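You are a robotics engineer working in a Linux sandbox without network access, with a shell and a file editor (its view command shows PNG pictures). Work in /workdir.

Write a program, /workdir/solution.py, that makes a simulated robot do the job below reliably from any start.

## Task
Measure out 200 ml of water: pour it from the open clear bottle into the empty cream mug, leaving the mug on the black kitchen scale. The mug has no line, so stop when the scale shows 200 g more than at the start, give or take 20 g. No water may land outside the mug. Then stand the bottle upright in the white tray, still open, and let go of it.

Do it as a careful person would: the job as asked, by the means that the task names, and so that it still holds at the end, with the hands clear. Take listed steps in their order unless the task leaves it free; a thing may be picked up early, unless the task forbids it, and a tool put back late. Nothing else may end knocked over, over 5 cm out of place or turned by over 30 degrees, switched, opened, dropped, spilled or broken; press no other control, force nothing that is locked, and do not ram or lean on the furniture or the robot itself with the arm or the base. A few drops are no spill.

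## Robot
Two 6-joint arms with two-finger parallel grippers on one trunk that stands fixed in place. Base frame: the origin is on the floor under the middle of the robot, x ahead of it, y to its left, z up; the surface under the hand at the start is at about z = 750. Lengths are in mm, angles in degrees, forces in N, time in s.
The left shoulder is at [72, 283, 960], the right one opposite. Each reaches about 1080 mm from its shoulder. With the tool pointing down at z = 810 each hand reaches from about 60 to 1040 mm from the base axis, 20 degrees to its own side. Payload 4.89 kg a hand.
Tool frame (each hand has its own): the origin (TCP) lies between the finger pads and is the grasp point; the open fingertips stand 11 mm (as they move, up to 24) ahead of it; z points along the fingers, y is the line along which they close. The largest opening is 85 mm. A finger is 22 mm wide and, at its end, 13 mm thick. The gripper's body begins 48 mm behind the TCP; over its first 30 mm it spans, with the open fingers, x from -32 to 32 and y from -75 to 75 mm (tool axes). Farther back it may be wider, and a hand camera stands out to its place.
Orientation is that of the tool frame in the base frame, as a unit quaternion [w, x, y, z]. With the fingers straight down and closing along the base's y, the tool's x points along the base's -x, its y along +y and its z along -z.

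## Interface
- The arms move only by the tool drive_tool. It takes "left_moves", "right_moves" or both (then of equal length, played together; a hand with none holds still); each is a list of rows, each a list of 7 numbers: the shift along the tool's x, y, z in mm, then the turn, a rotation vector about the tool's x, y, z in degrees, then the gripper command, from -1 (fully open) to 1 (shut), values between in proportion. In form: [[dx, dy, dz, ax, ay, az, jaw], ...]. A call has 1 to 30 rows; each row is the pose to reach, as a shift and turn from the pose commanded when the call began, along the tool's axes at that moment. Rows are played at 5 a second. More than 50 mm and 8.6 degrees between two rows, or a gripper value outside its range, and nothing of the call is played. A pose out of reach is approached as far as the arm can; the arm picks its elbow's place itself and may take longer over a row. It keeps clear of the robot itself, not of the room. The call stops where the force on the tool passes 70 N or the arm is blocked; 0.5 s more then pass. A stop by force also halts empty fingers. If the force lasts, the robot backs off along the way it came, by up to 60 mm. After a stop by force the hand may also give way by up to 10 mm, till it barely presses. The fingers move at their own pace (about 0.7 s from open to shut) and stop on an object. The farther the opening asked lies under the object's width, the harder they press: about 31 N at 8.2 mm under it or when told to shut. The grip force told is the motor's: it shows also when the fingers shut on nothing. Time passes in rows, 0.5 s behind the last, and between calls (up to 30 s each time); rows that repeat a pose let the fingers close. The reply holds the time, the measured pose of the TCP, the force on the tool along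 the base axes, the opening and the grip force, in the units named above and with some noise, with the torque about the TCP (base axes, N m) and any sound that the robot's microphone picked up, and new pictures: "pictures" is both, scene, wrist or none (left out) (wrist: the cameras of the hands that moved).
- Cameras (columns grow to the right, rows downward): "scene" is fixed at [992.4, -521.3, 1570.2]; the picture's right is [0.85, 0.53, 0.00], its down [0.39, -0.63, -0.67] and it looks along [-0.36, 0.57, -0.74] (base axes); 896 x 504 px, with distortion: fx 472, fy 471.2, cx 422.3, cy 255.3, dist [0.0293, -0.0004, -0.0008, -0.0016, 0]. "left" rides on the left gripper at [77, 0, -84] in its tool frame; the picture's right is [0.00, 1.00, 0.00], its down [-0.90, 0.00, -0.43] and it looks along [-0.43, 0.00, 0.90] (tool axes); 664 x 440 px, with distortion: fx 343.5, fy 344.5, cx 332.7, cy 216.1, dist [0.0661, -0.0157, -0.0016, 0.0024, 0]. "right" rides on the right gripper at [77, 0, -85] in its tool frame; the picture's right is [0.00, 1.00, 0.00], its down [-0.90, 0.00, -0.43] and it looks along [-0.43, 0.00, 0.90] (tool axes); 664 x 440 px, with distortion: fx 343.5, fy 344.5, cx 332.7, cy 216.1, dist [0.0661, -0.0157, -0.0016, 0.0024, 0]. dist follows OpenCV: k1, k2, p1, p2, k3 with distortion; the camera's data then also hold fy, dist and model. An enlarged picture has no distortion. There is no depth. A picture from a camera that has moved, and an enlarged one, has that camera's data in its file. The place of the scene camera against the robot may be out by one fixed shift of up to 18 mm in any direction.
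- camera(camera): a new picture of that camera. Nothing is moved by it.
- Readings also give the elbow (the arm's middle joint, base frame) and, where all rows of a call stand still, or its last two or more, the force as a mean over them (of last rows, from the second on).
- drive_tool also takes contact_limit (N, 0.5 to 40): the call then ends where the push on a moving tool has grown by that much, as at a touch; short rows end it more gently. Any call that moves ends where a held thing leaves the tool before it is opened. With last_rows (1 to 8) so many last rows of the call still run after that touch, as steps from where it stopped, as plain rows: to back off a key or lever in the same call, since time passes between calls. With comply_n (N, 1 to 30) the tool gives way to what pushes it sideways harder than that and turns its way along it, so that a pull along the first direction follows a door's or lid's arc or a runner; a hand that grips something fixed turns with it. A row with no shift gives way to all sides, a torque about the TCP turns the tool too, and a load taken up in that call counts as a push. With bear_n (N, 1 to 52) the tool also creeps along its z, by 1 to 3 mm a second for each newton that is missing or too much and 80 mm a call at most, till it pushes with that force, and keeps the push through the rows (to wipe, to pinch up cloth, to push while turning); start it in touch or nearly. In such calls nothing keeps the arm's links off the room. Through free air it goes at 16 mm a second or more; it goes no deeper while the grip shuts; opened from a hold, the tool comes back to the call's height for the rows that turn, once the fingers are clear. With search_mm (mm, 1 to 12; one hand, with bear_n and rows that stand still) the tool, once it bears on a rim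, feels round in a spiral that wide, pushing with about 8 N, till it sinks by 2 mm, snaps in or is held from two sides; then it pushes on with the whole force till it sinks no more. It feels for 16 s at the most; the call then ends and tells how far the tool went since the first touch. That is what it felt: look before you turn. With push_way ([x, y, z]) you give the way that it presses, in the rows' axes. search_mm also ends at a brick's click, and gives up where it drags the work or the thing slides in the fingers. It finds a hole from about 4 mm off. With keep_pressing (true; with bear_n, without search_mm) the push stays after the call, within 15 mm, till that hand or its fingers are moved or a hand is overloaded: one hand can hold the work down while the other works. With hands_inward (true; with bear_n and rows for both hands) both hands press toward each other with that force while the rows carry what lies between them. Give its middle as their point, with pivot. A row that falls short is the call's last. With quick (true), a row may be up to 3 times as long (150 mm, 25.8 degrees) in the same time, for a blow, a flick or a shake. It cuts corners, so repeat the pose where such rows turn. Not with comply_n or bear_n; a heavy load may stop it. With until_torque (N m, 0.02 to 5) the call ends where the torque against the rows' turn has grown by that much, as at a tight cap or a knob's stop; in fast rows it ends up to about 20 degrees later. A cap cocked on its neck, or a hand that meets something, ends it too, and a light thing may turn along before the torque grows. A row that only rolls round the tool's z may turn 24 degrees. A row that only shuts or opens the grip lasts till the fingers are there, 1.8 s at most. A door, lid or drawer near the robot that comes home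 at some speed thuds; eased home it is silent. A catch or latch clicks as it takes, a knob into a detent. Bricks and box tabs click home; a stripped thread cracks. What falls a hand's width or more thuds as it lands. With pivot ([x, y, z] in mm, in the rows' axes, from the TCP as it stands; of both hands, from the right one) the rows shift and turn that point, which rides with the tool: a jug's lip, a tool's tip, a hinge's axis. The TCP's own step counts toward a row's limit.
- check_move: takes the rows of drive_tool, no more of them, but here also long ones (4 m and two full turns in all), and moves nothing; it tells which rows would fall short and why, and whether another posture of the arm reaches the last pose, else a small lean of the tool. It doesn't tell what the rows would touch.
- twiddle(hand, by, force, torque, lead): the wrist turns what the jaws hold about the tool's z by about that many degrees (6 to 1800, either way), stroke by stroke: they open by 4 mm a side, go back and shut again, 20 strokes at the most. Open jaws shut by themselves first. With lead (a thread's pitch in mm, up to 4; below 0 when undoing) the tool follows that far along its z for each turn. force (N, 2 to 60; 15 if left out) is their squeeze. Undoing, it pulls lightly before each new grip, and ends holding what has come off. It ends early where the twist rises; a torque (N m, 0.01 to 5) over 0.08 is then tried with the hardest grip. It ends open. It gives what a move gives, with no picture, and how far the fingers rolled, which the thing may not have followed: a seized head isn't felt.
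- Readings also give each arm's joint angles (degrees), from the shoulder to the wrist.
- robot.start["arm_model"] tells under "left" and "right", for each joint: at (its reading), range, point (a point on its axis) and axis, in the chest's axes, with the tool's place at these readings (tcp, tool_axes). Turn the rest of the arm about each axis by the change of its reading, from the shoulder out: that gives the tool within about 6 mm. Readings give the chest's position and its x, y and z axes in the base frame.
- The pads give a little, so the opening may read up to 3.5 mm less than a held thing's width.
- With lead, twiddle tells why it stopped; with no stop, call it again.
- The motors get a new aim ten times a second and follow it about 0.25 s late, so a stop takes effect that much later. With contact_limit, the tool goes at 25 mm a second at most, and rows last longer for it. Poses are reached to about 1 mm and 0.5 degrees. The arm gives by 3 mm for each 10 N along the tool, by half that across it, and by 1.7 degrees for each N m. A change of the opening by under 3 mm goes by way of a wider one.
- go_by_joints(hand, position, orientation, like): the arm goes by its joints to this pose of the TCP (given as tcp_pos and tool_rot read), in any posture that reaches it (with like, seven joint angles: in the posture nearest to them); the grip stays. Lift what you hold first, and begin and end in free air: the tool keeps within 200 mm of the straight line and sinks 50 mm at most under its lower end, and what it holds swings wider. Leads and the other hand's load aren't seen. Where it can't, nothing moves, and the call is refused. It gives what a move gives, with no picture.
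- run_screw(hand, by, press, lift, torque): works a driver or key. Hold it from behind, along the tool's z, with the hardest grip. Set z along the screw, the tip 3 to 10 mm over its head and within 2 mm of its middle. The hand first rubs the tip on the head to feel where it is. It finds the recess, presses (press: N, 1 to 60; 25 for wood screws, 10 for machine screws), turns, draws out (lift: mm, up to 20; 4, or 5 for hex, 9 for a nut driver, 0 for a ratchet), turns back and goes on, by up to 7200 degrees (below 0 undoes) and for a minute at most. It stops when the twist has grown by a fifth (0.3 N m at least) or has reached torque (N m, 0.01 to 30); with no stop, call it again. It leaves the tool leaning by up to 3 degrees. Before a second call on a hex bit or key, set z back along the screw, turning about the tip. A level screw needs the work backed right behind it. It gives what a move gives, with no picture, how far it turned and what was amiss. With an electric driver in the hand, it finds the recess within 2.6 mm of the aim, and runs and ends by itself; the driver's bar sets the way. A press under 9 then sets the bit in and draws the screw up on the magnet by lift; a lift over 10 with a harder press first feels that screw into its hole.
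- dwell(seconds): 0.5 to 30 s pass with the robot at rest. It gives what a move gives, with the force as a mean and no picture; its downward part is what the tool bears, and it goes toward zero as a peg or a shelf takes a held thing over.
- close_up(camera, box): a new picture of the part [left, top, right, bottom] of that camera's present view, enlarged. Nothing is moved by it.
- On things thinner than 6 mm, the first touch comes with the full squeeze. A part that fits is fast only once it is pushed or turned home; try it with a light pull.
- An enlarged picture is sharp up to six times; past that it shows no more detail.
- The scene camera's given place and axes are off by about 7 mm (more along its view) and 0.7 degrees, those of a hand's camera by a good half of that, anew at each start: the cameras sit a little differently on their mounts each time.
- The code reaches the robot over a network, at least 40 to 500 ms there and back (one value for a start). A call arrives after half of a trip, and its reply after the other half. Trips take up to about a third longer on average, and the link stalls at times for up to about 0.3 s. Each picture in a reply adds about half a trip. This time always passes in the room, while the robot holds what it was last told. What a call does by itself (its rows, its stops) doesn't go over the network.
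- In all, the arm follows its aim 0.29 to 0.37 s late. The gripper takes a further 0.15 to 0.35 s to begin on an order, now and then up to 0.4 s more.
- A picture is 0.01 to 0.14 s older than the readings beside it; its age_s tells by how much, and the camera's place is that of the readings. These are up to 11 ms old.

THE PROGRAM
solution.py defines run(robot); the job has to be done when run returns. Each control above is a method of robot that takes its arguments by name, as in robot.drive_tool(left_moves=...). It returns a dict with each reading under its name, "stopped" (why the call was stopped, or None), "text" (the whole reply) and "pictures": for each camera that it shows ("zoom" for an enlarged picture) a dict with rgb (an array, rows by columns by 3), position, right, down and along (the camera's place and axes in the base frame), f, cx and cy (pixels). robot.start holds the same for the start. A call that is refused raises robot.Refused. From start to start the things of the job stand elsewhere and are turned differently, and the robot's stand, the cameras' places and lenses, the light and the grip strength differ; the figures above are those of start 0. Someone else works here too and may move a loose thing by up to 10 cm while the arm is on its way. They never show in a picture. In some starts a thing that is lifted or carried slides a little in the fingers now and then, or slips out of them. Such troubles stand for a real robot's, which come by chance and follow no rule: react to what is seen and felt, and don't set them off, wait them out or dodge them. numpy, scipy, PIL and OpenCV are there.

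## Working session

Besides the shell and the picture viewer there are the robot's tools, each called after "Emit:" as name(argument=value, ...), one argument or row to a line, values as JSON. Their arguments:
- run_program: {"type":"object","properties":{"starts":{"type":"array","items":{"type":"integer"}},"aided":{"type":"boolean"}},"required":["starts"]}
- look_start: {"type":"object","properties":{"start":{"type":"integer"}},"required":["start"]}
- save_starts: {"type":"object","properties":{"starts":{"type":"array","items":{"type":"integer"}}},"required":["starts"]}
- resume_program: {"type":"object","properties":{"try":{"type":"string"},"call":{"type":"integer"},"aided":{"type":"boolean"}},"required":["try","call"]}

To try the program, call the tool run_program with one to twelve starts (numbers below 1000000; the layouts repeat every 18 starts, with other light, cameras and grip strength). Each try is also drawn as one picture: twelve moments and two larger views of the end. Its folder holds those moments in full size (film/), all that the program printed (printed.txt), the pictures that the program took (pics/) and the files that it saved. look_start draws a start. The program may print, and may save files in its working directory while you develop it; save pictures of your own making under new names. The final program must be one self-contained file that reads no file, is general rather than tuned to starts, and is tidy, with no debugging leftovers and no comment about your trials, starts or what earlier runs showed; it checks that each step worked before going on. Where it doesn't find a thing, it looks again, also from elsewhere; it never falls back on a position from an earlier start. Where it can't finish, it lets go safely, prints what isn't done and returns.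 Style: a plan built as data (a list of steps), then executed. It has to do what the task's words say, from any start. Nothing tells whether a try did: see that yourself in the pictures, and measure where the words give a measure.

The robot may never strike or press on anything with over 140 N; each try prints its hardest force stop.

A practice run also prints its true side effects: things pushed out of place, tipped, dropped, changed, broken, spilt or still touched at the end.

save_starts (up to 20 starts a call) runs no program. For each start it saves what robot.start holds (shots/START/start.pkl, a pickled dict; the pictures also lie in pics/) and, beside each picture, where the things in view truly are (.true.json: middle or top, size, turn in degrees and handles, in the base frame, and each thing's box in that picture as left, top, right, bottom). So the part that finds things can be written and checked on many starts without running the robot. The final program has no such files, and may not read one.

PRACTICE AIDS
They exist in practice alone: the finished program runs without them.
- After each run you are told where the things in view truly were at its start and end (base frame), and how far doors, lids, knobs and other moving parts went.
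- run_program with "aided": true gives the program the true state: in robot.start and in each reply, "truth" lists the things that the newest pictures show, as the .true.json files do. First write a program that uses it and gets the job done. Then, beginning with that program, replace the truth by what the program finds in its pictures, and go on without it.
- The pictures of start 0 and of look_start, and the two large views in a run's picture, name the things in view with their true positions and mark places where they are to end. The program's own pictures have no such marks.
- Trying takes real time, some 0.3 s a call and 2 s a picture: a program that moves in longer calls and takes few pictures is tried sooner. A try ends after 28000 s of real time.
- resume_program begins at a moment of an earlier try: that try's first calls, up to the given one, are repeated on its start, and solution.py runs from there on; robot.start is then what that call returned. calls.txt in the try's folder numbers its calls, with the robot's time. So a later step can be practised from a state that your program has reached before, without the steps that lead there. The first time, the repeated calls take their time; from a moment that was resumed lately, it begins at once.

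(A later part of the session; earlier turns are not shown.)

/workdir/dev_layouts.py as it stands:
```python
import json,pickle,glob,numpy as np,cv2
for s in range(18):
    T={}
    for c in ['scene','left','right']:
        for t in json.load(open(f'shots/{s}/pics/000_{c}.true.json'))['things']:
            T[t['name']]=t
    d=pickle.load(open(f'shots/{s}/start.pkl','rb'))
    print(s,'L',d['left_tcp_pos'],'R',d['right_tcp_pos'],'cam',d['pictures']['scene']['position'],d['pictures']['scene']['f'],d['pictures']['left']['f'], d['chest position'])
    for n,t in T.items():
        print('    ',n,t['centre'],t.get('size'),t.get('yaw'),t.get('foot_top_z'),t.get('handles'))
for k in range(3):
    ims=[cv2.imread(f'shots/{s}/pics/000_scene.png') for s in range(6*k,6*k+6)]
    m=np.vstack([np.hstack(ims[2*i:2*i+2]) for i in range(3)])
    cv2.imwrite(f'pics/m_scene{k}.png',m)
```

View /workdir/pics/m_scene0.png

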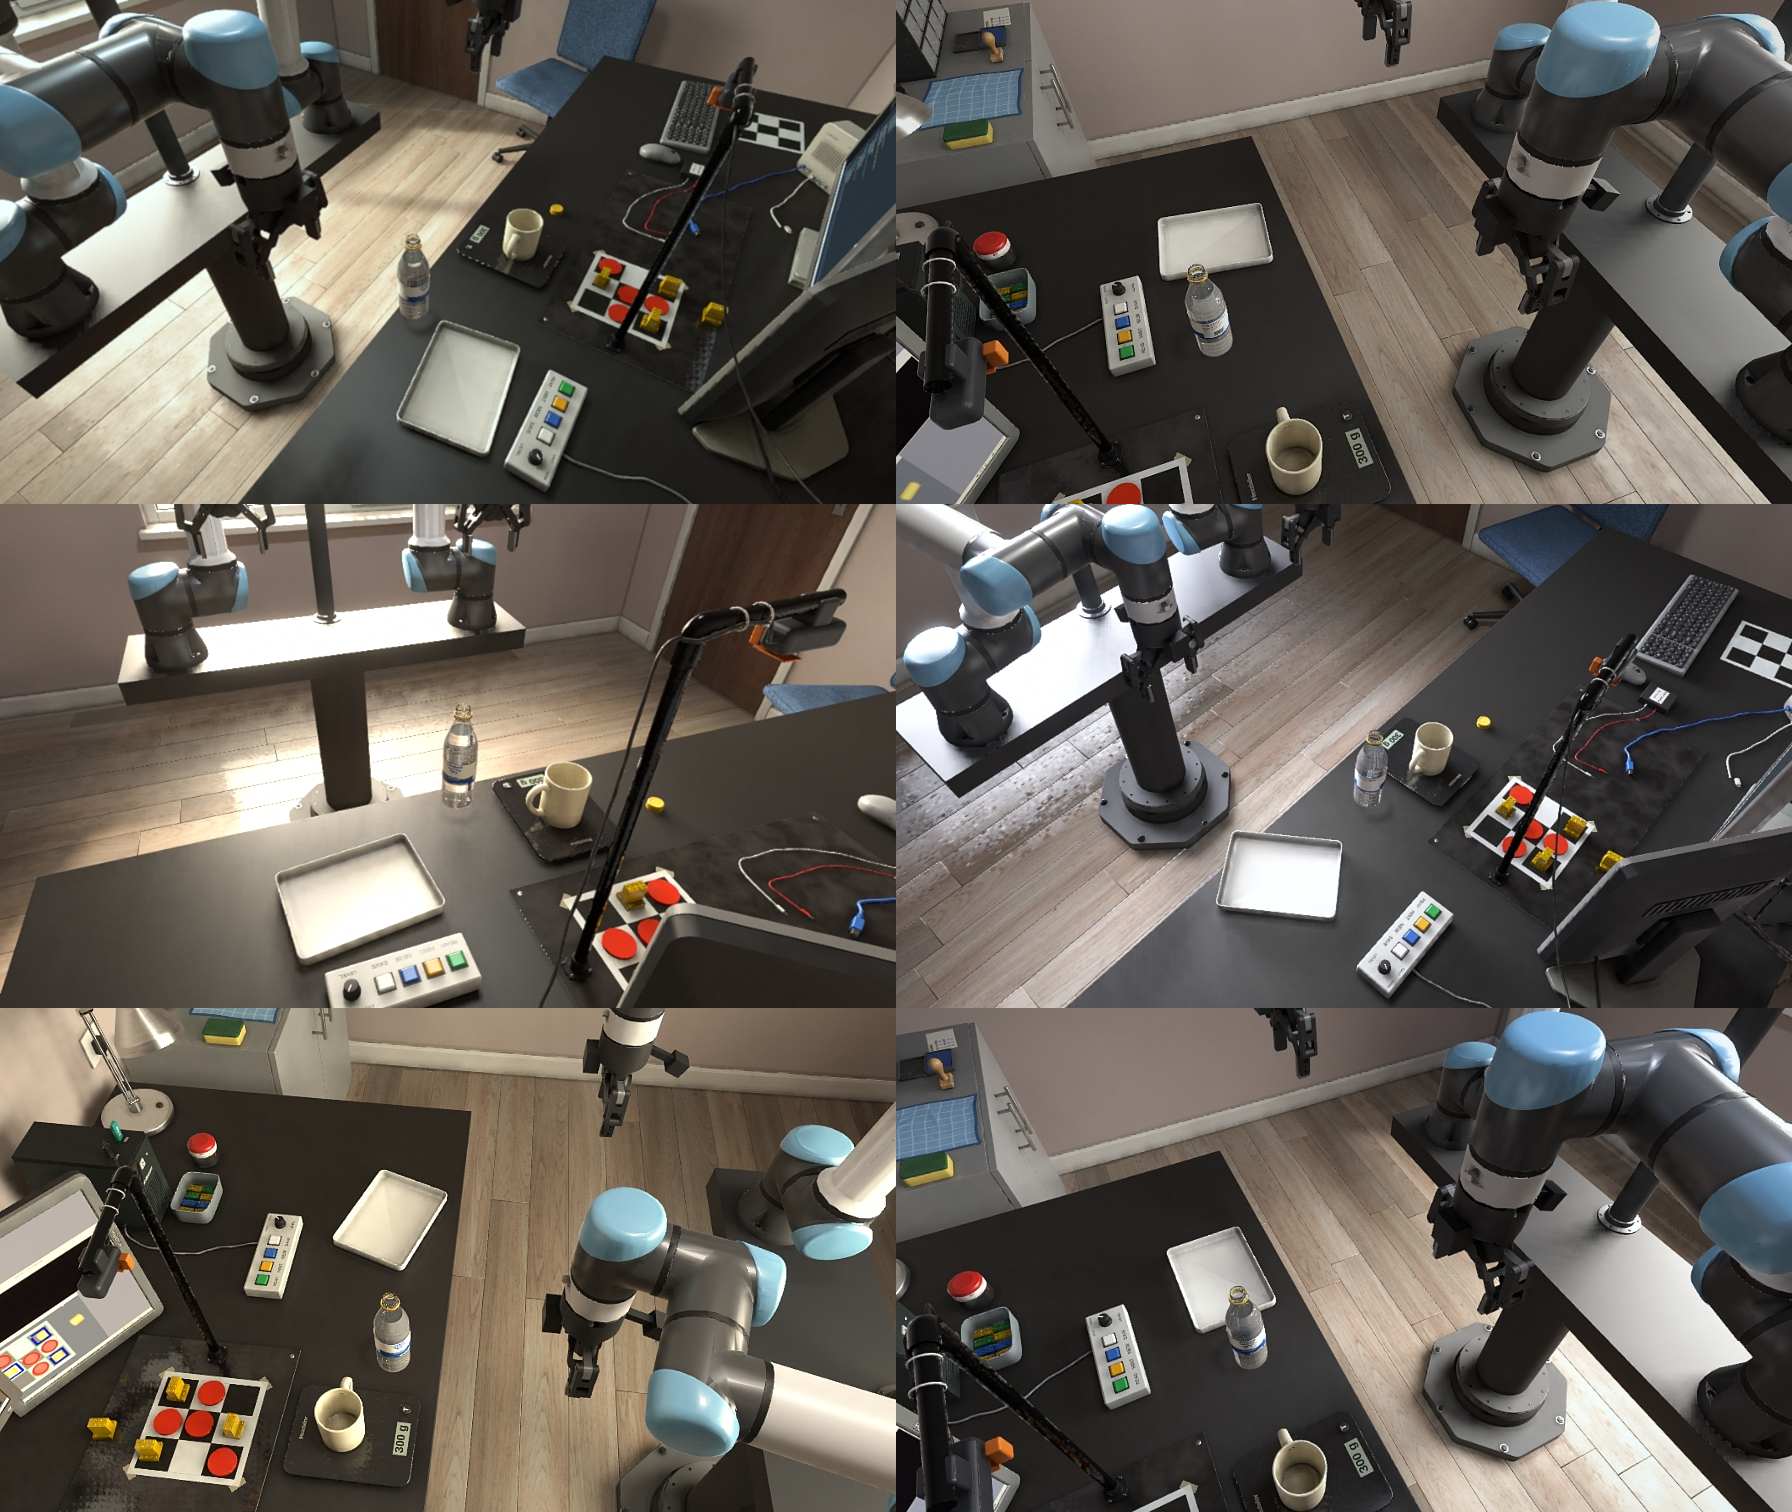

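View /workdir/pics/m_scene1.png

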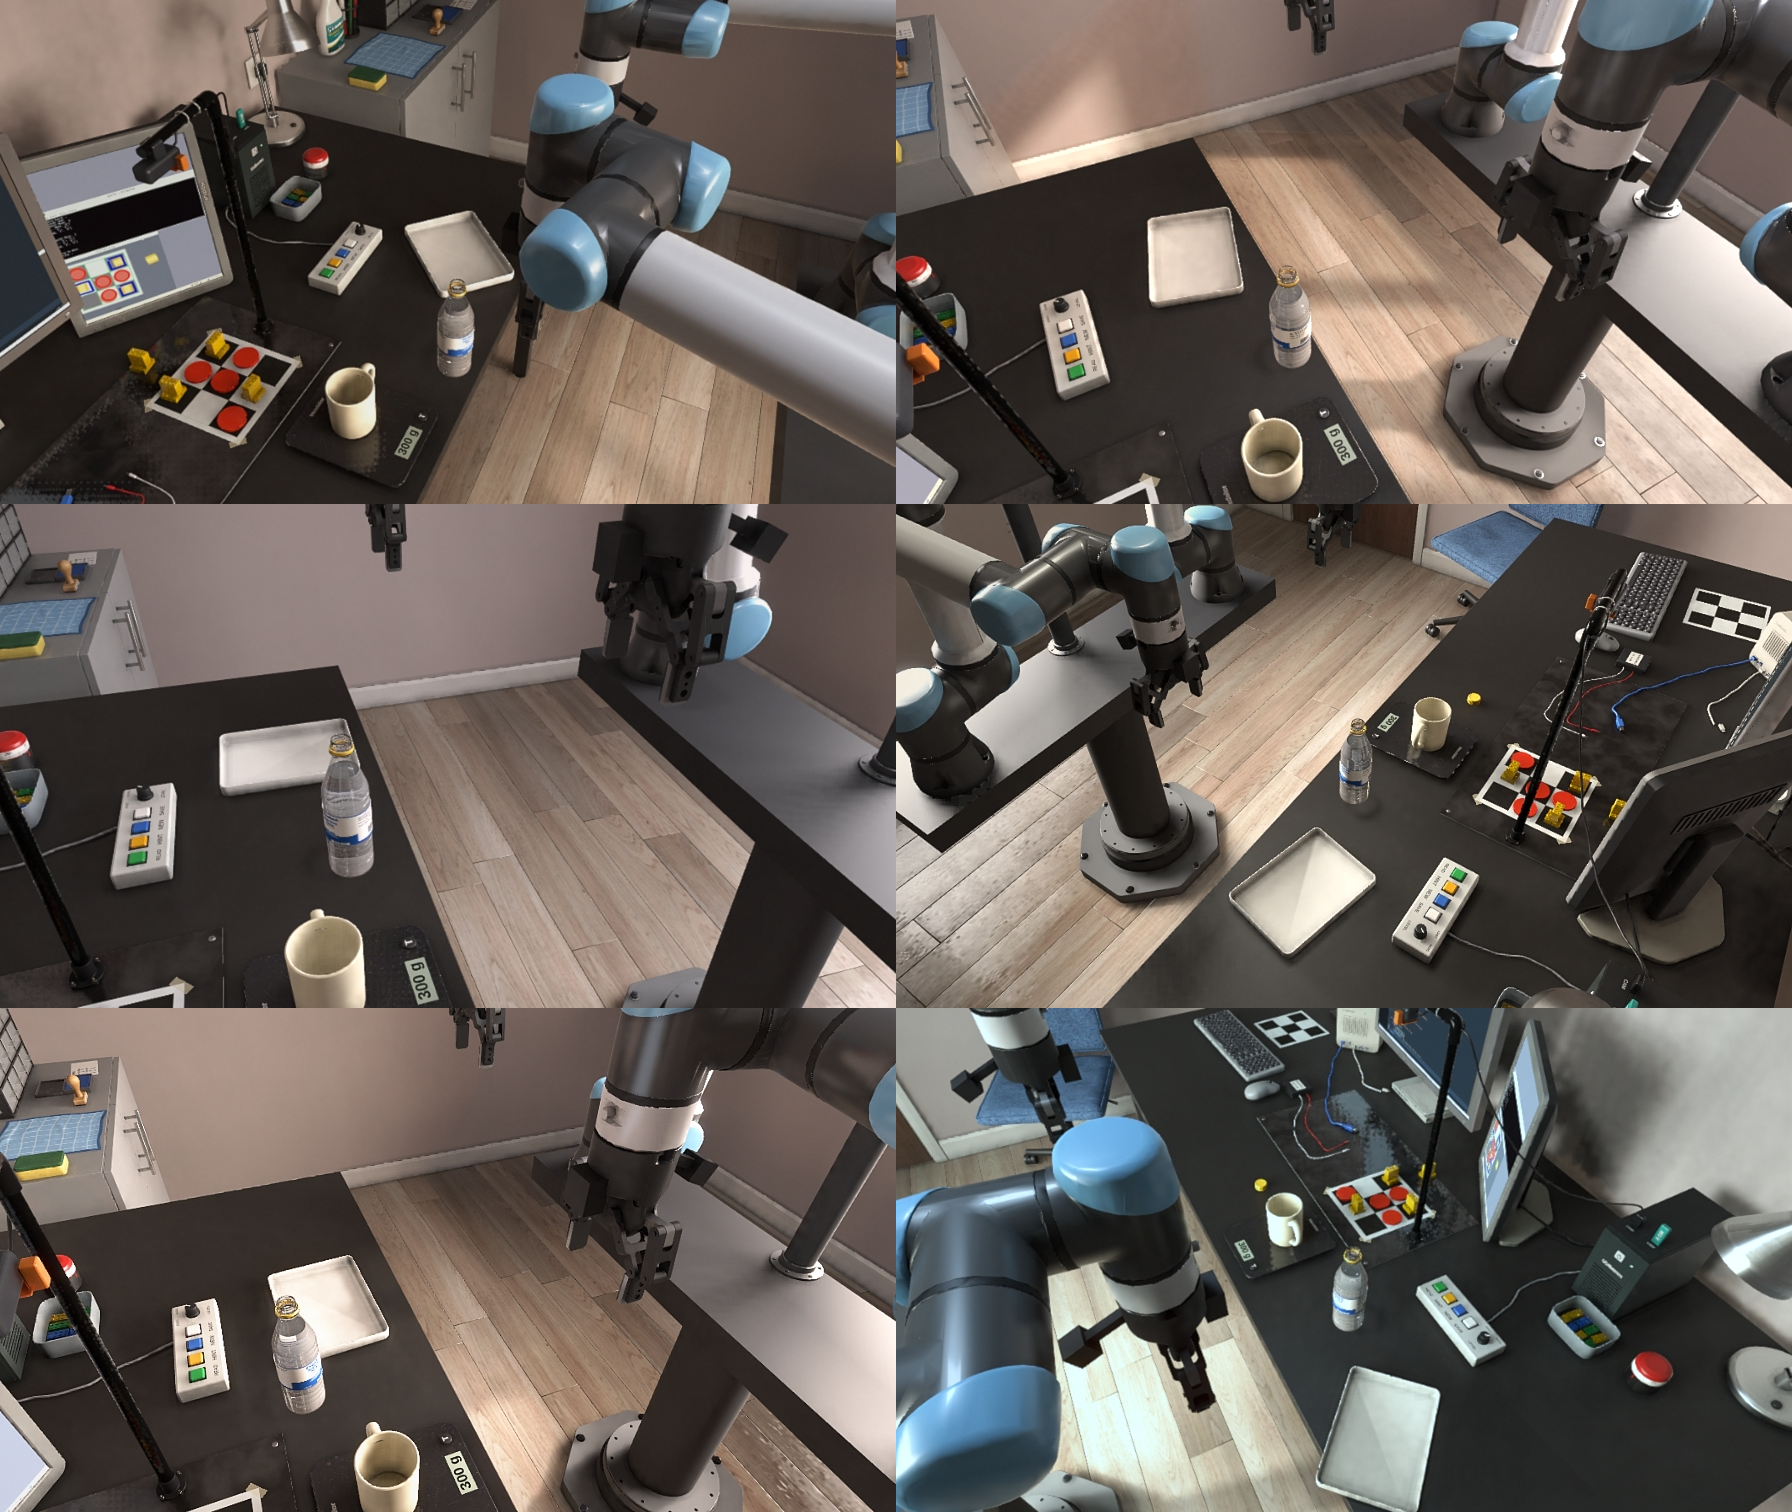

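View /workdir/pics/m_scene2.png

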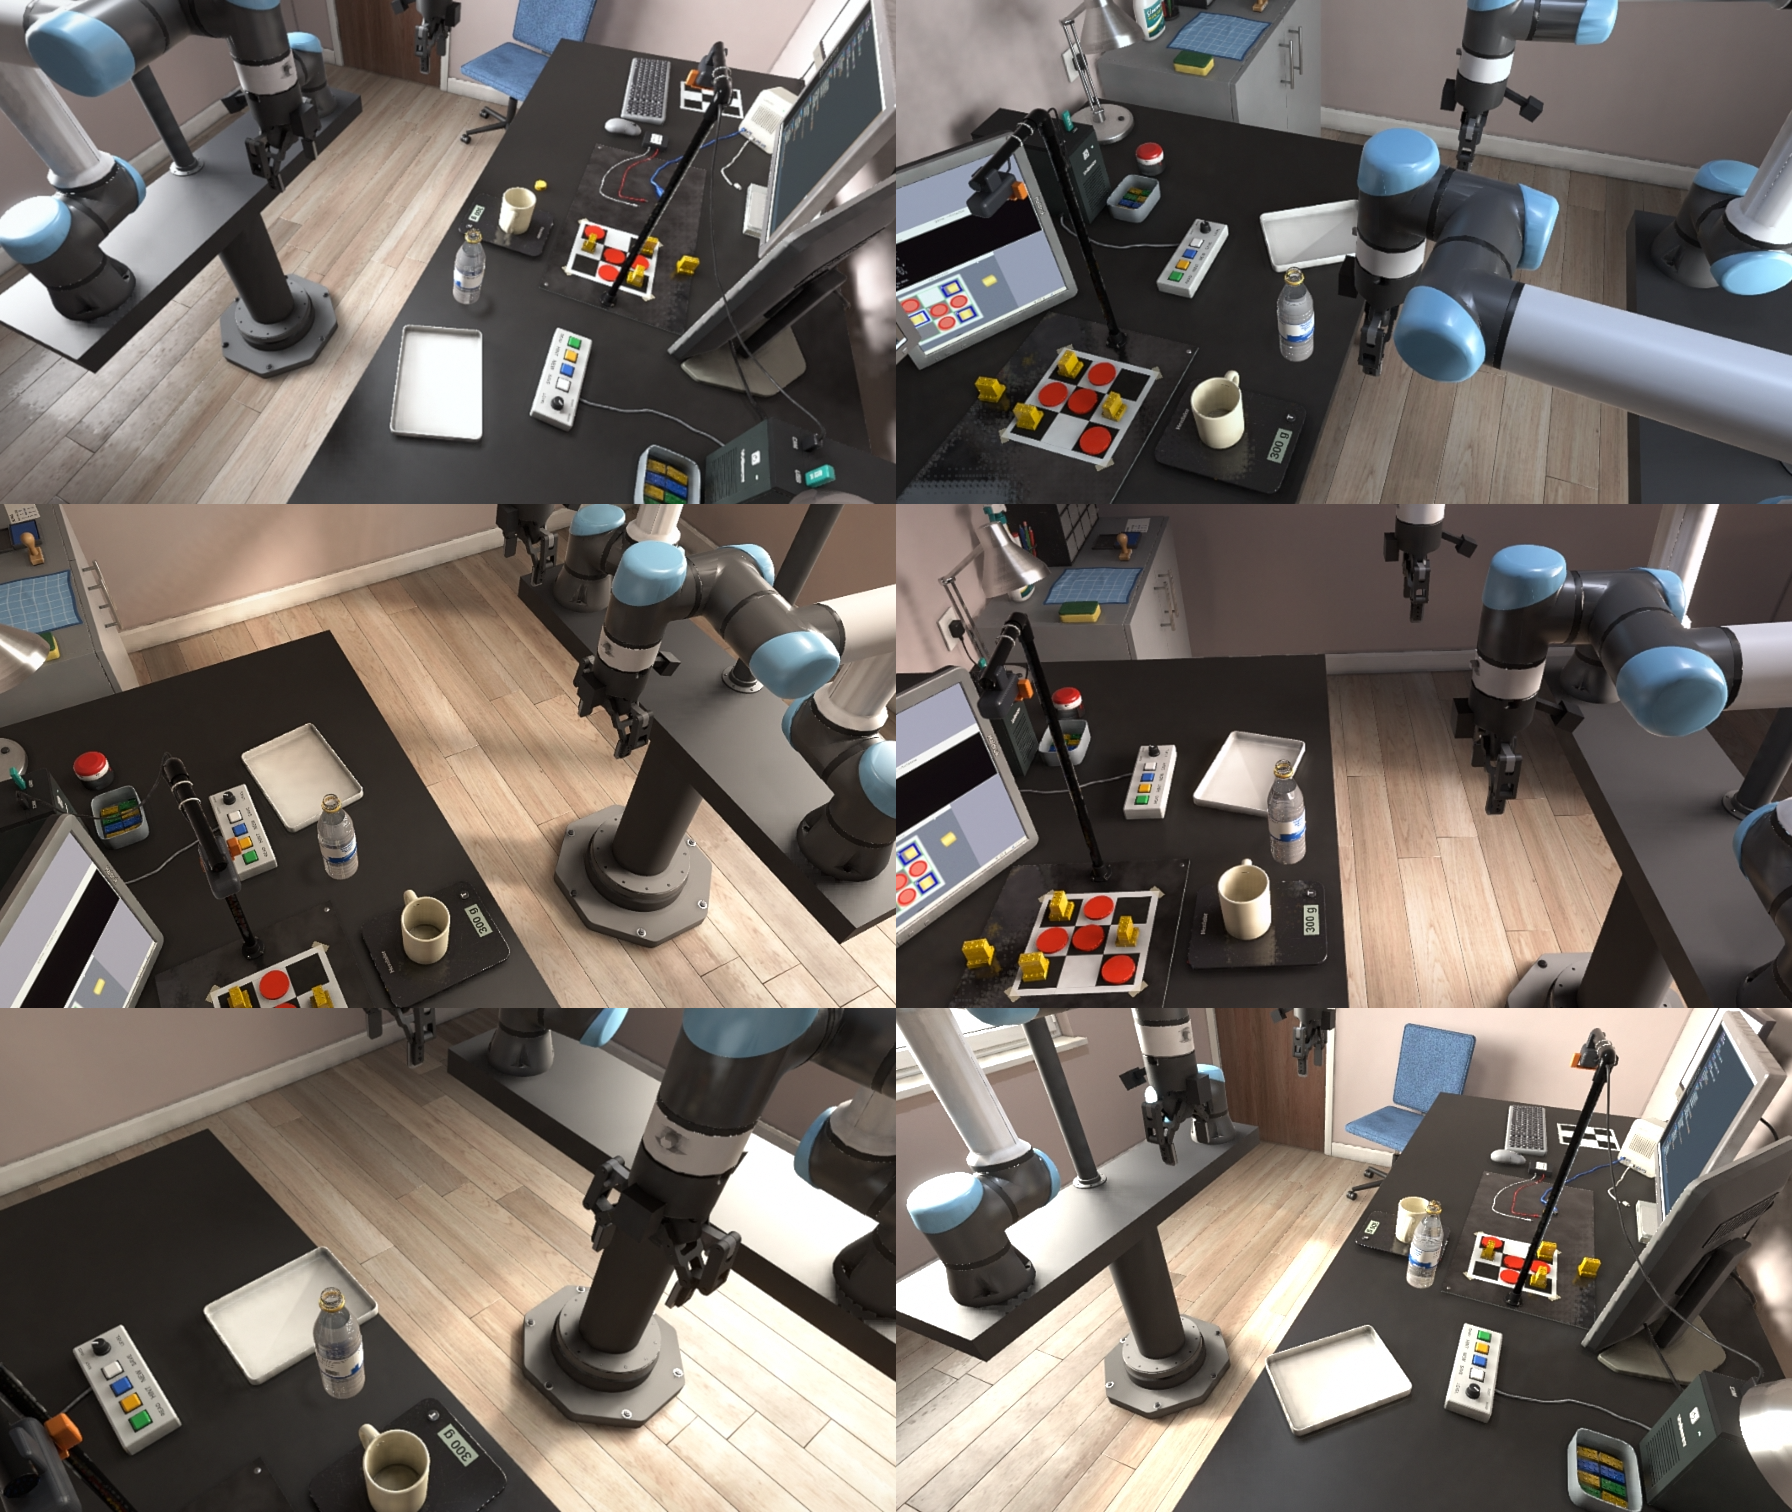

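View /workdir/pics/m_w.png

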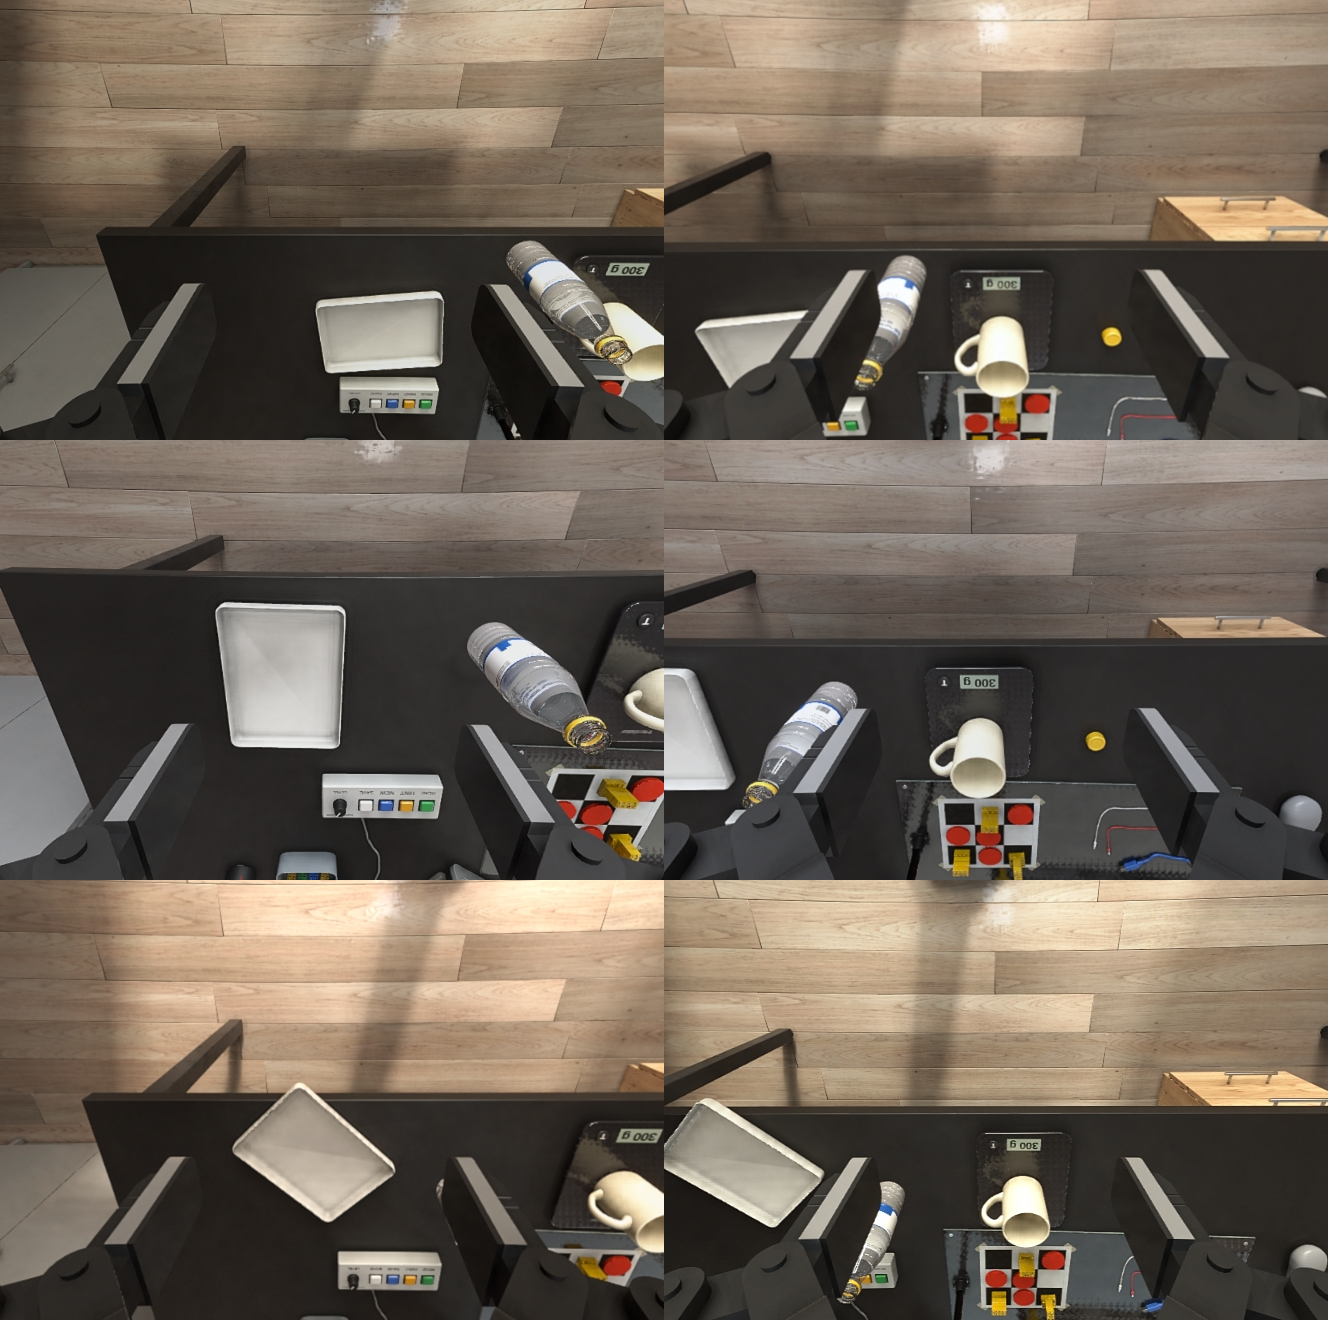

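```bash
cd /workdir; mkdir -p dev; mv dev_layouts.py dev/; cat > dev/kin.py <<'E'
import pickle,numpy as np
from scipy.spatial.transform import Rotation as Rot
from scipy.optimize import least_squares
d=pickle.load(open('/workdir/shots/0/start.pkl','rb'))
AM=d['arm_model']; CH=np.array([0,0,960.])
def fk(hand,q):
    m=AM[hand]; R=np.eye(3); t=np.zeros(3); pts=[]
    for i in range(7):
        a=np.array(m['axis'][i]); p=np.array(m['point'][i])
        pts.append(R@p+t+CH)
        if np.linalg.norm(a)<.5: continue
        Ri=Rot.from_rotvec(a/np.linalg.norm(a)*np.radians(q[i]-m['at'][i])).as_matrix()
        t=R@(p-Ri@p)+t; R=R@Ri
    return R@np.array(m['tcp'])+t+CH, R@np.array(m['tool_axes']).T, pts
def ik(hand,p,R,q0):
    idx=[0,1,3,4,5,6]
    def f(x):
        q=np.zeros(7); q[idx]=x
        pp,RR,_=fk(hand,q)
        return np.r_[pp-p,200*Rot.from_matrix(R@RR.T).as_rotvec()]
    s=least_squares(f,np.array(q0,float)[idx]); q=np.zeros(7); q[idx]=s.x
    return q,np.linalg.norm(s.fun)
def side(yaw,pitch=0):
    z=np.array([np.cos(np.radians(yaw))*np.cos(np.radians(pitch)),np.sin(np.radians(yaw))*np.cos(np.radians(pitch)),-np.sin(np.radians(pitch))])
    y=np.array([np.sin(np.radians(yaw)),-np.cos(np.radians(yaw)),0]); x=np.cross(y,z)
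    return np.c_[x,y,z]
if __name__=='__main__':
    np.set_printoptions(precision=0,suppress=True,linewidth=200)
    for p in [(652,-17,850),(550,-17,850),(900,30,850),(760,94,850),(850,-110,850),(820,-374,860),(929,-143,860),(778,110,910),(878,110,910),(778,10,910),(500,-250,1050)]:
      for yaw in (0,20,40):
        q,e=ik('right',np.array(p),side(yaw),[0,20,0,110,40,-90,0])
        _,_,pts=fk('right',q)
        print(p,yaw,q,round(e,1),'elbow',pts[3],'w1',pts[4],'w2',pts[5],'w3',pts[6])
E
python3 dev/kin.py
```

```text
(652, -17, 850) 0 [  34.   43.    0.  102.   55. -124.    0.] 0.0 elbow [ 296. -250. 1270.] w1 [ 482. -122.  950.] w2 [410. -17. 950.] w3 [510. -17. 850.]
(652, -17, 850) 20 [ 25.  39.   0. 110.  60. -95.   0.] 0.0 elbow [ 301. -299. 1289.] w1 [ 479. -215.  950.] w2 [ 425. -100.  950.] w3 [519. -66. 850.]
(652, -17, 850) 40 [ 15.  39.   0. 112.  61. -65.   0.] 0.0 elbow [ 314. -345. 1292.] w1 [ 499. -295.  950.] w2 [ 467. -173.  950.] w3 [ 543. -108.  850.]
(550, -17, 850) 0 [  42.   38.    0.  113.   61. -132.    0.] 0.0 elbow [ 252. -238. 1293.] w1 [ 393. -111.  950.] w2 [308. -17. 950.] w3 [408. -17. 850.]
(550, -17, 850) 20 [  32.   34.    0.  123.   67. -102.    0.] 0.0 elbow [ 260. -288. 1311.] w1 [ 389. -208.  950.] w2 [ 323. -100.  950.] w3 [417. -66. 850.]
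(550, -17, 850) 40 [ 19.  33.   0. 126.  69. -69.   0.] 0.0 elbow [ 276. -338. 1317.] w1 [ 406. -293.  950.] w2 [ 365. -173.  950.] w3 [ 441. -108.  850.]
(900, 30, 850) 0 [  27.   66.    0.   51.   28. -117.    0.] 0.0 elbow [ 404. -239. 1132.] w1 [715. -84. 950.] w2 [658.  30. 950.] w3 [758.  30. 850.]
(900, 30, 850) 20 [ 20.  61.   0.  62.  33. -90.   0.] 0.0 elbow [ 408. -285. 1164.] w1 [ 716. -172.  950.] w2 [673. -53. 950.] w3 [767. -19. 850.]
(900, 30, 850) 40 [ 13.  62.   0.  61.  33. -63.   0.] 0.0 elbow [ 423. -326. 1161.] w1 [ 744. -249.  950.] w2 [ 715. -126.  950.] w3 [791. -61. 850.]
(760, 94, 850) 0 [  37.   58.    0.   69.   37. -127.    0.] 0.0 elbow [ 344. -197. 1184.] w1 [595.  -7. 950.] w2 [518.  94. 950.] w3 [618.  94. 850.]
(760, 94, 850) 20 [  30.   53.    0.   80.   43. -100.    0.] 0.0 elbow [ 349. -243. 1217.] w1 [597. -98. 950.] w2 [533.  11. 950.] w3 [627.  45. 850.]
(760, 94, 850) 40 [ 23.  52.   0.  83.  44. -73.   0.] 0.0 elbow [ 365. -286. 1224.] w1 [ 623. -179.  950.] w2 [575. -62. 950.] w3 [651.   3. 850.]
(850, -110, 850) 0 [  17.   52.    0.   82.   44. -107.    0.] 0.0 elbow [ 377. -315. 1223.] w1 [ 646. -231.  950.] w2 [ 608. -110.  950.] w3 [ 708. -110.  850.]
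(850, -110, 850) 20 [  9.  50.   0.  87.  47. -79.   0.] 0.0 elbow [ 378. -361. 1236.] w1 [ 643. -318.  950.] w2 [ 623. -193.  950.] w3 [ 717. -159.  850.]
(850, -110, 850) 40 [  2.  51.   0.  84.  45. -52.   0.] 0.0 elbow [ 391. -402. 1226.] w1 [ 669. -392.  950.] w2 [ 665. -266.  950.] w3 [ 741. -201.  850.]
(820, -374, 860) 0 [-10.  41.   0. 104.  55. -80.   0.] 0.0 elbow [ 335. -461. 1281.] w1 [ 556. -499.  960.] w2 [ 578. -374.  960.] w3 [ 678. -374.  860.]
(820, -374, 860) 20 [-18.  42.   0. 102.  54. -52.   0.] 0.0 elbow [ 332. -504. 1276.] w1 [ 552. -577.  960.] w2 [ 593. -457.  960.] w3 [ 687. -423.  860.]
(820, -374, 860) 40 [-24.  47.   0.  92.  48. -26.   0.] 0.0 elbow [ 345. -539. 1252.] w1 [ 583. -646.  960.] w2 [ 635. -530.  960.] w3 [ 711. -465.  860.]
(929, -143, 860) 0 [  13.   57.    0.   69.   36. -103.    0.] 0.0 elbow [ 406. -336. 1192.] w1 [ 715. -267.  960.] w2 [ 687. -143.  960.] w3 [ 787. -143.  860.]
(929, -143, 860) 20 [  5.  55.   0.  73.  38. -75.   0.] 0.0 elbow [ 407. -381. 1203.] w1 [ 713. -352.  960.] w2 [ 702. -226.  960.] w3 [ 796. -192.  860.]
(929, -143, 860) 40 [ -1.  58.   0.  67.  35. -49.   0.] 0.0 elbow [ 421. -420. 1185.] w1 [ 741. -426.  960.] w2 [ 744. -299.  960.] w3 [ 820. -234.  860.]
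(778, 110, 910) 0 [  37.   56.    0.   62.   28. -127.    0.] 0.0 elbow [ 338. -200. 1195.] w1 [ 613.    9. 1010.] w2 [ 536.  110. 1010.] w3 [636. 110. 910.]
(778, 110, 910) 20 [  31.   50.    0.   74.   34. -101.    0.] 0.0 elbow [ 337. -247. 1232.] w1 [ 615.  -82. 1010.] w2 [ 551.   27. 1010.] w3 [645.  61. 910.]
(778, 110, 910) 40 [ 23.  49.   0.  77.  36. -73.   0.] 0.0 elbow [ 351. -287. 1240.] w1 [ 643. -162. 1010.] w2 [ 593.  -46. 1010.] w3 [669.  19. 910.]
(878, 110, 910) 0 [  33.   68.    0.   38.   16. -123.    0.] 0.0 elbow [ 388. -201. 1118.] w1 [ 705.    3. 1010.] w2 [ 636.  110. 1010.] w3 [736. 110. 910.]
(878, 110, 910) 20 [ 27.  61.   0.  53.  24. -97.   0.] 0.0 elbow [ 388. -247. 1169.] w1 [ 708.  -86. 1010.] w2 [ 651.   27. 1010.] w3 [745.  61. 910.]
(878, 110, 910) 40 [ 20.  60.   0.  55.  25. -70.   0.] 0.0 elbow [ 402. -287. 1174.] w1 [ 736. -165. 1010.] w2 [ 693.  -46. 1010.] w3 [769.  19. 910.]
(778, 10, 910) 0 [  30.   48.    0.   79.   37. -120.    0.] 0.0 elbow [ 329. -257. 1246.] w1 [ 600. -100. 1010.] w2 [ 536.   10. 1010.] w3 [636.  10. 910.]
(778, 10, 910) 20 [ 22.  43.   0.  88.  41. -92.   0.] 0.0 elbow [ 327. -302. 1269.] w1 [ 599. -190. 1010.] w2 [ 551.  -73. 1010.] w3 [645. -39. 910.]
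(778, 10, 910) 40 [ 14.  43.   0.  88.  42. -64.   0.] 0.0 elbow [ 340. -341. 1270.] w1 [ 624. -269. 1010.] w2 [ 593. -146. 1010.] w3 [669. -81. 910.]
(500, -250, 1050) 0 [  10.  -13.    0.  138.   35. -100.    0.] 0.0 elbow [ -38. -430. 1374.] w1 [ 280. -375. 1150.] w2 [ 258. -250. 1150.] w3 [ 358. -250. 1050.]
(500, -250, 1050) 20 [-13. -20.   0. 142.  32. -57.   0.] 0.0 elbow [ -79. -380. 1360.] w1 [ 243. -456. 1150.] w2 [ 273. -333. 1150.] w3 [ 367. -299. 1050.]
(500, -250, 1050) 40 [-28. -14.   0. 139.  34. -22.   0.] 0.0 elbow [ -30. -363. 1371.] w1 [ 254. -517. 1150.] w2 [ 315. -406. 1150.] w3 [ 391. -341. 1050.]
```

```bash
cd /workdir; cat > dev/common.py <<'E'
import numpy as np, cv2, pickle
from scipy.spatial.transform import Rotation as Rot
def quat(R):
    x,y,z,w=Rot.from_matrix(R).as_quat(); return [float(w),float(x),float(y),float(z)]
def mat(q): return Rot.from_quat([q[1],q[2],q[3],q[0]]).as_matrix()
def side(yaw,pitch=0):
    z=np.array([np.cos(np.radians(yaw))*np.cos(np.radians(pitch)),np.sin(np.radians(yaw))*np.cos(np.radians(pitch)),-np.sin(np.radians(pitch))])
    y=np.array([np.sin(np.radians(yaw)),-np.cos(np.radians(yaw)),0]); x=np.cross(y,z)
    return np.c_[x,y,z]
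def rz(a): return Rot.from_euler('z',a,degrees=True).as_matrix()
def ry(a): return Rot.from_euler('y',a,degrees=True).as_matrix()
class Bot:
    def __init__(s,robot):
        s.r=robot; s.last=dict(robot.start); s.jaw={'left':-1,'right':-1}; s.n=0
    def note(s,rep):
        s.last.update({k:v for k,v in rep.items() if k!='pictures'}); return rep
    def pose(s,h): return np.array(s.last[h+'_tcp_pos']),mat(s.last[h+'_tool_rot'])
    def play(s,h,poses,**kw):
        rep=None
        for i in range(0,len(poses),30):
            p0,R0=s.pose(h)
            rows=[[*map(float,R0.T@(p-p0)),*map(float,np.degrees(Rot.from_matrix(R0.T@R).as_rotvec())),s.jaw[h]] for p,R in poses[i:i+30]]
            rep=s.note(s.r.drive_tool(**{h+'_moves':rows},**kw))
            if rep['stopped']: print('STOPPED',rep['stopped']); break
        return rep
    def line(s,h,p,R=None,v=25,w=5,**kw):
        p0,R0=s.pose(h); p=np.array(p,float); R=R0 if R is None else R
        rv=Rot.from_matrix(R0.T@R).as_rotvec()
        n=int(max(2,np.ceil(1.5*max(np.linalg.norm(p-p0)/v,np.degrees(np.linalg.norm(rv))/w))))
        u=np.arange(1,n+1)/n; u=u*u*(3-2*u)
        return s.play(h,[(p0+(p-p0)*t,R0@Rot.from_rotvec(rv*t).as_matrix()) for t in u],**kw)
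    def pic(s,c,name=None,box=None):
        rep=s.note(s.r.camera(camera=c) if box is None else s.r.close_up(camera=c,box=[int(b) for b in box]))
        P=rep['pictures'][c if box is None else 'zoom']
        if name: pickle.dump((P,{k:v for k,v in s.last.items() if k not in('pictures',)}),open(name+'.pkl','wb'))
        return P
def project(P,X):
    X=np.atleast_2d(X)-P['position']; c=X@np.array([P['right'],P['down'],P['along']]).T
    x,y=c[:,0]/c[:,2],c[:,1]/c[:,2]
    if 'dist' in P:
        k1,k2,p1,p2,k3=P['dist']; r=x*x+y*y; g=1+k1*r+k2*r*r+k3*r**3
        x,y=x*g+2*p1*x*y+p2*(r+2*x*x),y*g+p1*(r+2*y*y)+2*p2*x*y
    return np.c_[P['f']*x+P['cx'],P.get('fy',P['f'])*y+P['cy']]
def eye_pose(cam,target,up):
    a=np.array(target,float)-cam; a/=np.linalg.norm(a)
    r=np.cross(a,up); r/=np.linalg.norm(r); d=np.cross(a,r)
    C=np.array([[0,1,0],[-.9023,0,-.4311],[-.4311,0,.9023]])
    R=np.c_[r,d,a]@C
    return np.array(cam)-R@np.array([77,0,-84.]),R
E
cat > dev/e1.py <<'E'
def run(robot):
    b=Bot(robot)
    T={t['name']:t for t in robot.start['truth']}
    B=np.array(T['water bottle']['centre']); M=np.array(T['mug']['centre'])
    R=side(20); z=R[:,2]
    p=np.array([560,-250,1130.])
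    rep=b.note(robot.go_by_joints(hand='right',position=list(p),orientation=quat(side(0,30)),like=[10,0,0,110,20,-90,0]))
    print(rep['text'])
    g=np.array([B[0],B[1],850.])
    rep=b.line('right',g-z*170+[0,0,80],R,v=40,w=7); print(rep['text'])
    P=b.pic('right','side1')
    u=project(P,[B[0],B[1],860])[0]
    Z=b.pic('right','side1z',[u[0]-100,0,u[0]+100,330])
    print({k:(v.shape if k=='rgb' else v) for k,v in Z.items()}); print(b.last['text'])
    u=project(P,[B[0],B[1],940])[0]
    b.pic('right','side1zz',[u[0]-60,u[1]-45,u[0]+60,u[1]+45])
    m=np.array([M[0],M[1]+18,863.])
    p,RL=eye_pose(m+[-170,150,230],m+[-30,-20,-20],[-1,0,0])
    print(p,RL)
    rep=b.line('left',p,RL,v=40,w=7); print(rep['text'])
    P=b.pic('left','eye1')
    u=project(P,[m[0]-104,m[1],768])[0]
    Z=b.pic('left','eye1z',[u[0]-60,u[1]-45,u[0]+60,u[1]+45])
    print(b.last['text'])
    b.pic('scene')
    rep=b.line('right',g-z*100,R,v=40,w=7); print(rep['text'])
    b.pic('right','side2')
    rep=b.line('right',g-z*50,R,v=40,w=7); print(rep['text'])
    b.pic('right','side3')
    print(b.last['truth'])
E
cat dev/common.py dev/e1.py > solution.py
```

```text
(no output)
```

Emit:
run_program(
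  starts=[1],
  aided=true,
)

```text
start 1: the program ran to its end; ended at 17 s after 13 calls; force stops 0; side effects: none; picture: runs/002_start1/film.png
truly, at the start (base frame, mm): water bottle middle [896.0, -30.0, 856.0], turned 80.0 degrees; mug middle [828.0, 232.0, 815.0], turned -90.0 degrees; piece tray middle [844.0, -279.0, 761.0], turned -97.0 degrees; kitchen scale tare button middle [724.0, 195.0, 769.0], slid to -0.0 (shut 0.0, open 2.0); kitchen scale middle [810.0, 250.0, 759.0], turned -90.0 degrees
truly, at the end (base frame, mm): water bottle middle [896.0, -30.0, 856.0], turned 80.0 degrees; mug middle [828.0, 232.0, 815.0], turned -90.0 degrees; piece tray middle [844.0, -279.0, 761.0], turned -97.0 degrees; read key middle [1049.0, -44.0, 782.0], slid to -0.0 (shut 0.0, open 2.0); hint key middle [1049.0, -78.0, 781.0], slid to -0.0 (shut 0.0, open 2.0); new key middle [1049.0, -112.0, 781.0], slid to -0.0 (shut 0.0, open 2.0); key box middle [1045.0, -120.0, 765.0], turned -90.0 degrees; save key middle [1049.0, -146.0, 781.0], slid to -0.0 (shut 0.0, open 2.0); level dial middle [1047.0, -190.0, 788.0], turned to 0.0 degrees (shut 0.0, open 70.0); kitchen scale tare button middle [724.0, 195.0, 769.0], slid to -0.0 (shut 0.0, open 2.0); kitchen scale middle [810.0, 250.0, 759.0], turned -90.0 degrees; lid middle [850.0, 450.0, 756.0], turned -90.0 degrees; disc middle [1085.0, 199.0, 756.0], turned 10.0 degrees; top brick middle [1025.0, 264.0, 787.0], turned -92.0 degrees; middle brick middle [1025.0, 264.0, 777.0], turned -92.0 degrees; block middle [1017.0, 264.0, 758.0], turned -92.0 degrees
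truly, parts that move: kitchen scale tare button slides from 0 (shut) to 2 (open) mm: -0 at the start, -0 to -0 on the way, -0 at the end; hint key slides from 0 (shut) to 2 (open) mm: -0 at the start, -0 to -0 on the way, -0 at the end; new key slides from 0 (shut) to 2 (open) mm: -0 at the start, -0 to -0 on the way, -0 at the end; read key slides from 0 (shut) to 2 (open) mm: -0 at the start, -0 to -0 on the way, -0 at the end; save key slides from 0 (shut) to 2 (open) mm: -0 at the start, -0 to -0 on the way, -0 at the end; level dial turns from 0 (shut) to 70 (open) degrees: 0 at the start, 0 to 0 on the way, 0 at the end
[896.0, -30.0, 856.0], 'size': [64.0, 64.0, 213.0], 'yaw': 80.0, 'tilt': 0, 'foot_top_z': [750.0, 963.0]}, {'name': 'mug', 'centre': [828.0, 232.0, 815.0], 'size': [116.0, 78.0, 95.0], 'yaw': -90.0, 'tilt': 0, 'foot_top_z': [768.0, 863.0], 'handles': [[828.0, 178.0, 823.0]]}, {'name': 'piece tray', 'centre': [844.0, -279.0, 761.0], 'size': [170.0, 230.0, 22.0], 'yaw': -97.0, 'tilt': 0, 'foot_top_z': [750.0, 772.0]}, {'name': 'read key', 'centre': [1049.0, -44.0, 782.0], 'handles': [[1049.0, -44.0, 785.0]], 'moves': 'slides', 'axis': [0.0, 0.0, -1.0], 'now': -0.0, 'shut_open': [0.0, 2.0]}, {'name': 'hint key', 'centre': [1049.0, -78.0, 781.0], 'handles': [[1049.0, -78.0, 785.0]], 'moves': 'slides', 'axis': [0.0, 0.0, -1.0], 'now': -0.0, 'shut_open': [0.0, 2.0]}, {'name': 'new key', 'centre': [1049.0, -112.0, 781.0], 'handles': [[1049.0, -112.0, 785.0]], 'moves': 'slides', 'axis': [0.0, 0.0, -1.0], 'now': -0.0, 'shut_open': [0.0, 2.0]}, {'name': 'key box', 'centre': [1045.0, -120.0, 765.0], 'size': [200.0, 75.0, 30.0], 'yaw': -90.0, 'tilt': 0, 'foot_top_z': [750.0, 780.0]}, {'name': 'save key', 'centre': [1049.0, -146.0, 781.0], 'handles': [[1049.0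, -146.0, 785.0]], 'moves': 'slides', 'axis': [0.0, 0.0, -1.0], 'now': -0.0, 'shut_open': [0.0, 2.0]}, {'name': 'level dial', 'centre': [1047.0, -190.0, 788.0], 'handles': [[1047.0, -190.0, 791.0]], 'moves': 'turns', 'axis': [0.0, 0.0, 1.0], 'pivot': [1047.0, -190.0, 780.0], 'now': 0.0, 'shut_open': [0.0, 70.0]}, {'name': 'kitchen scale tare button', 'centre': [724.0, 195.0, 769.0], 'handles': [[724.0, 195.0, 771.0]], 'moves': 'slides', 'axis': [0.0, 0.0, -1.0], 'now': -0.0, 'shut_open': [0.0, 2.0]}, {'name': 'kitchen scale', 'centre': [810.0, 250.0, 759.0], 'size': [170.0, 220.0, 18.0], 'yaw': -90.0, 'tilt': 0, 'foot_top_z': [750.0, 768.0]}, {'name': 'lid', 'centre': [850.0, 450.0, 756.0], 'size': [32.0, 32.0, 13.0], 'yaw': -90.0, 'tilt': 0, 'foot_top_z': [750.0, 763.0]}, {'name': 'disc', 'centre': [1085.0, 199.0, 756.0], 'size': [49.0, 49.0, 6.0], 'yaw': 10.0, 'tilt': 0, 'foot_top_z': [753.0, 759.0]}, {'name': 'top brick', 'centre': [1025.0, 264.0, 787.0], 'size': [32.0, 16.0, 10.0], 'yaw': -92.0, 'tilt': 0, 'foot_top_z': [782.0, 792.0]}, {'name': 'middle brick', 'centre': [1025.0, 264.0, 777.0], 'size': [32.0, 16.0, 10.0], 'yaw': -92.0, 'tilt': 0, 'foot_top_z': [772.0, 782.0]}, {'name': 'block', 'centre': [1017.0, 264.0, 758.0], 'size': [32.0, 16.0, 10.0], 'yaw': -92.0, 'tilt': 0, 'foot_top_z': [753.0, 763.0]}]
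```

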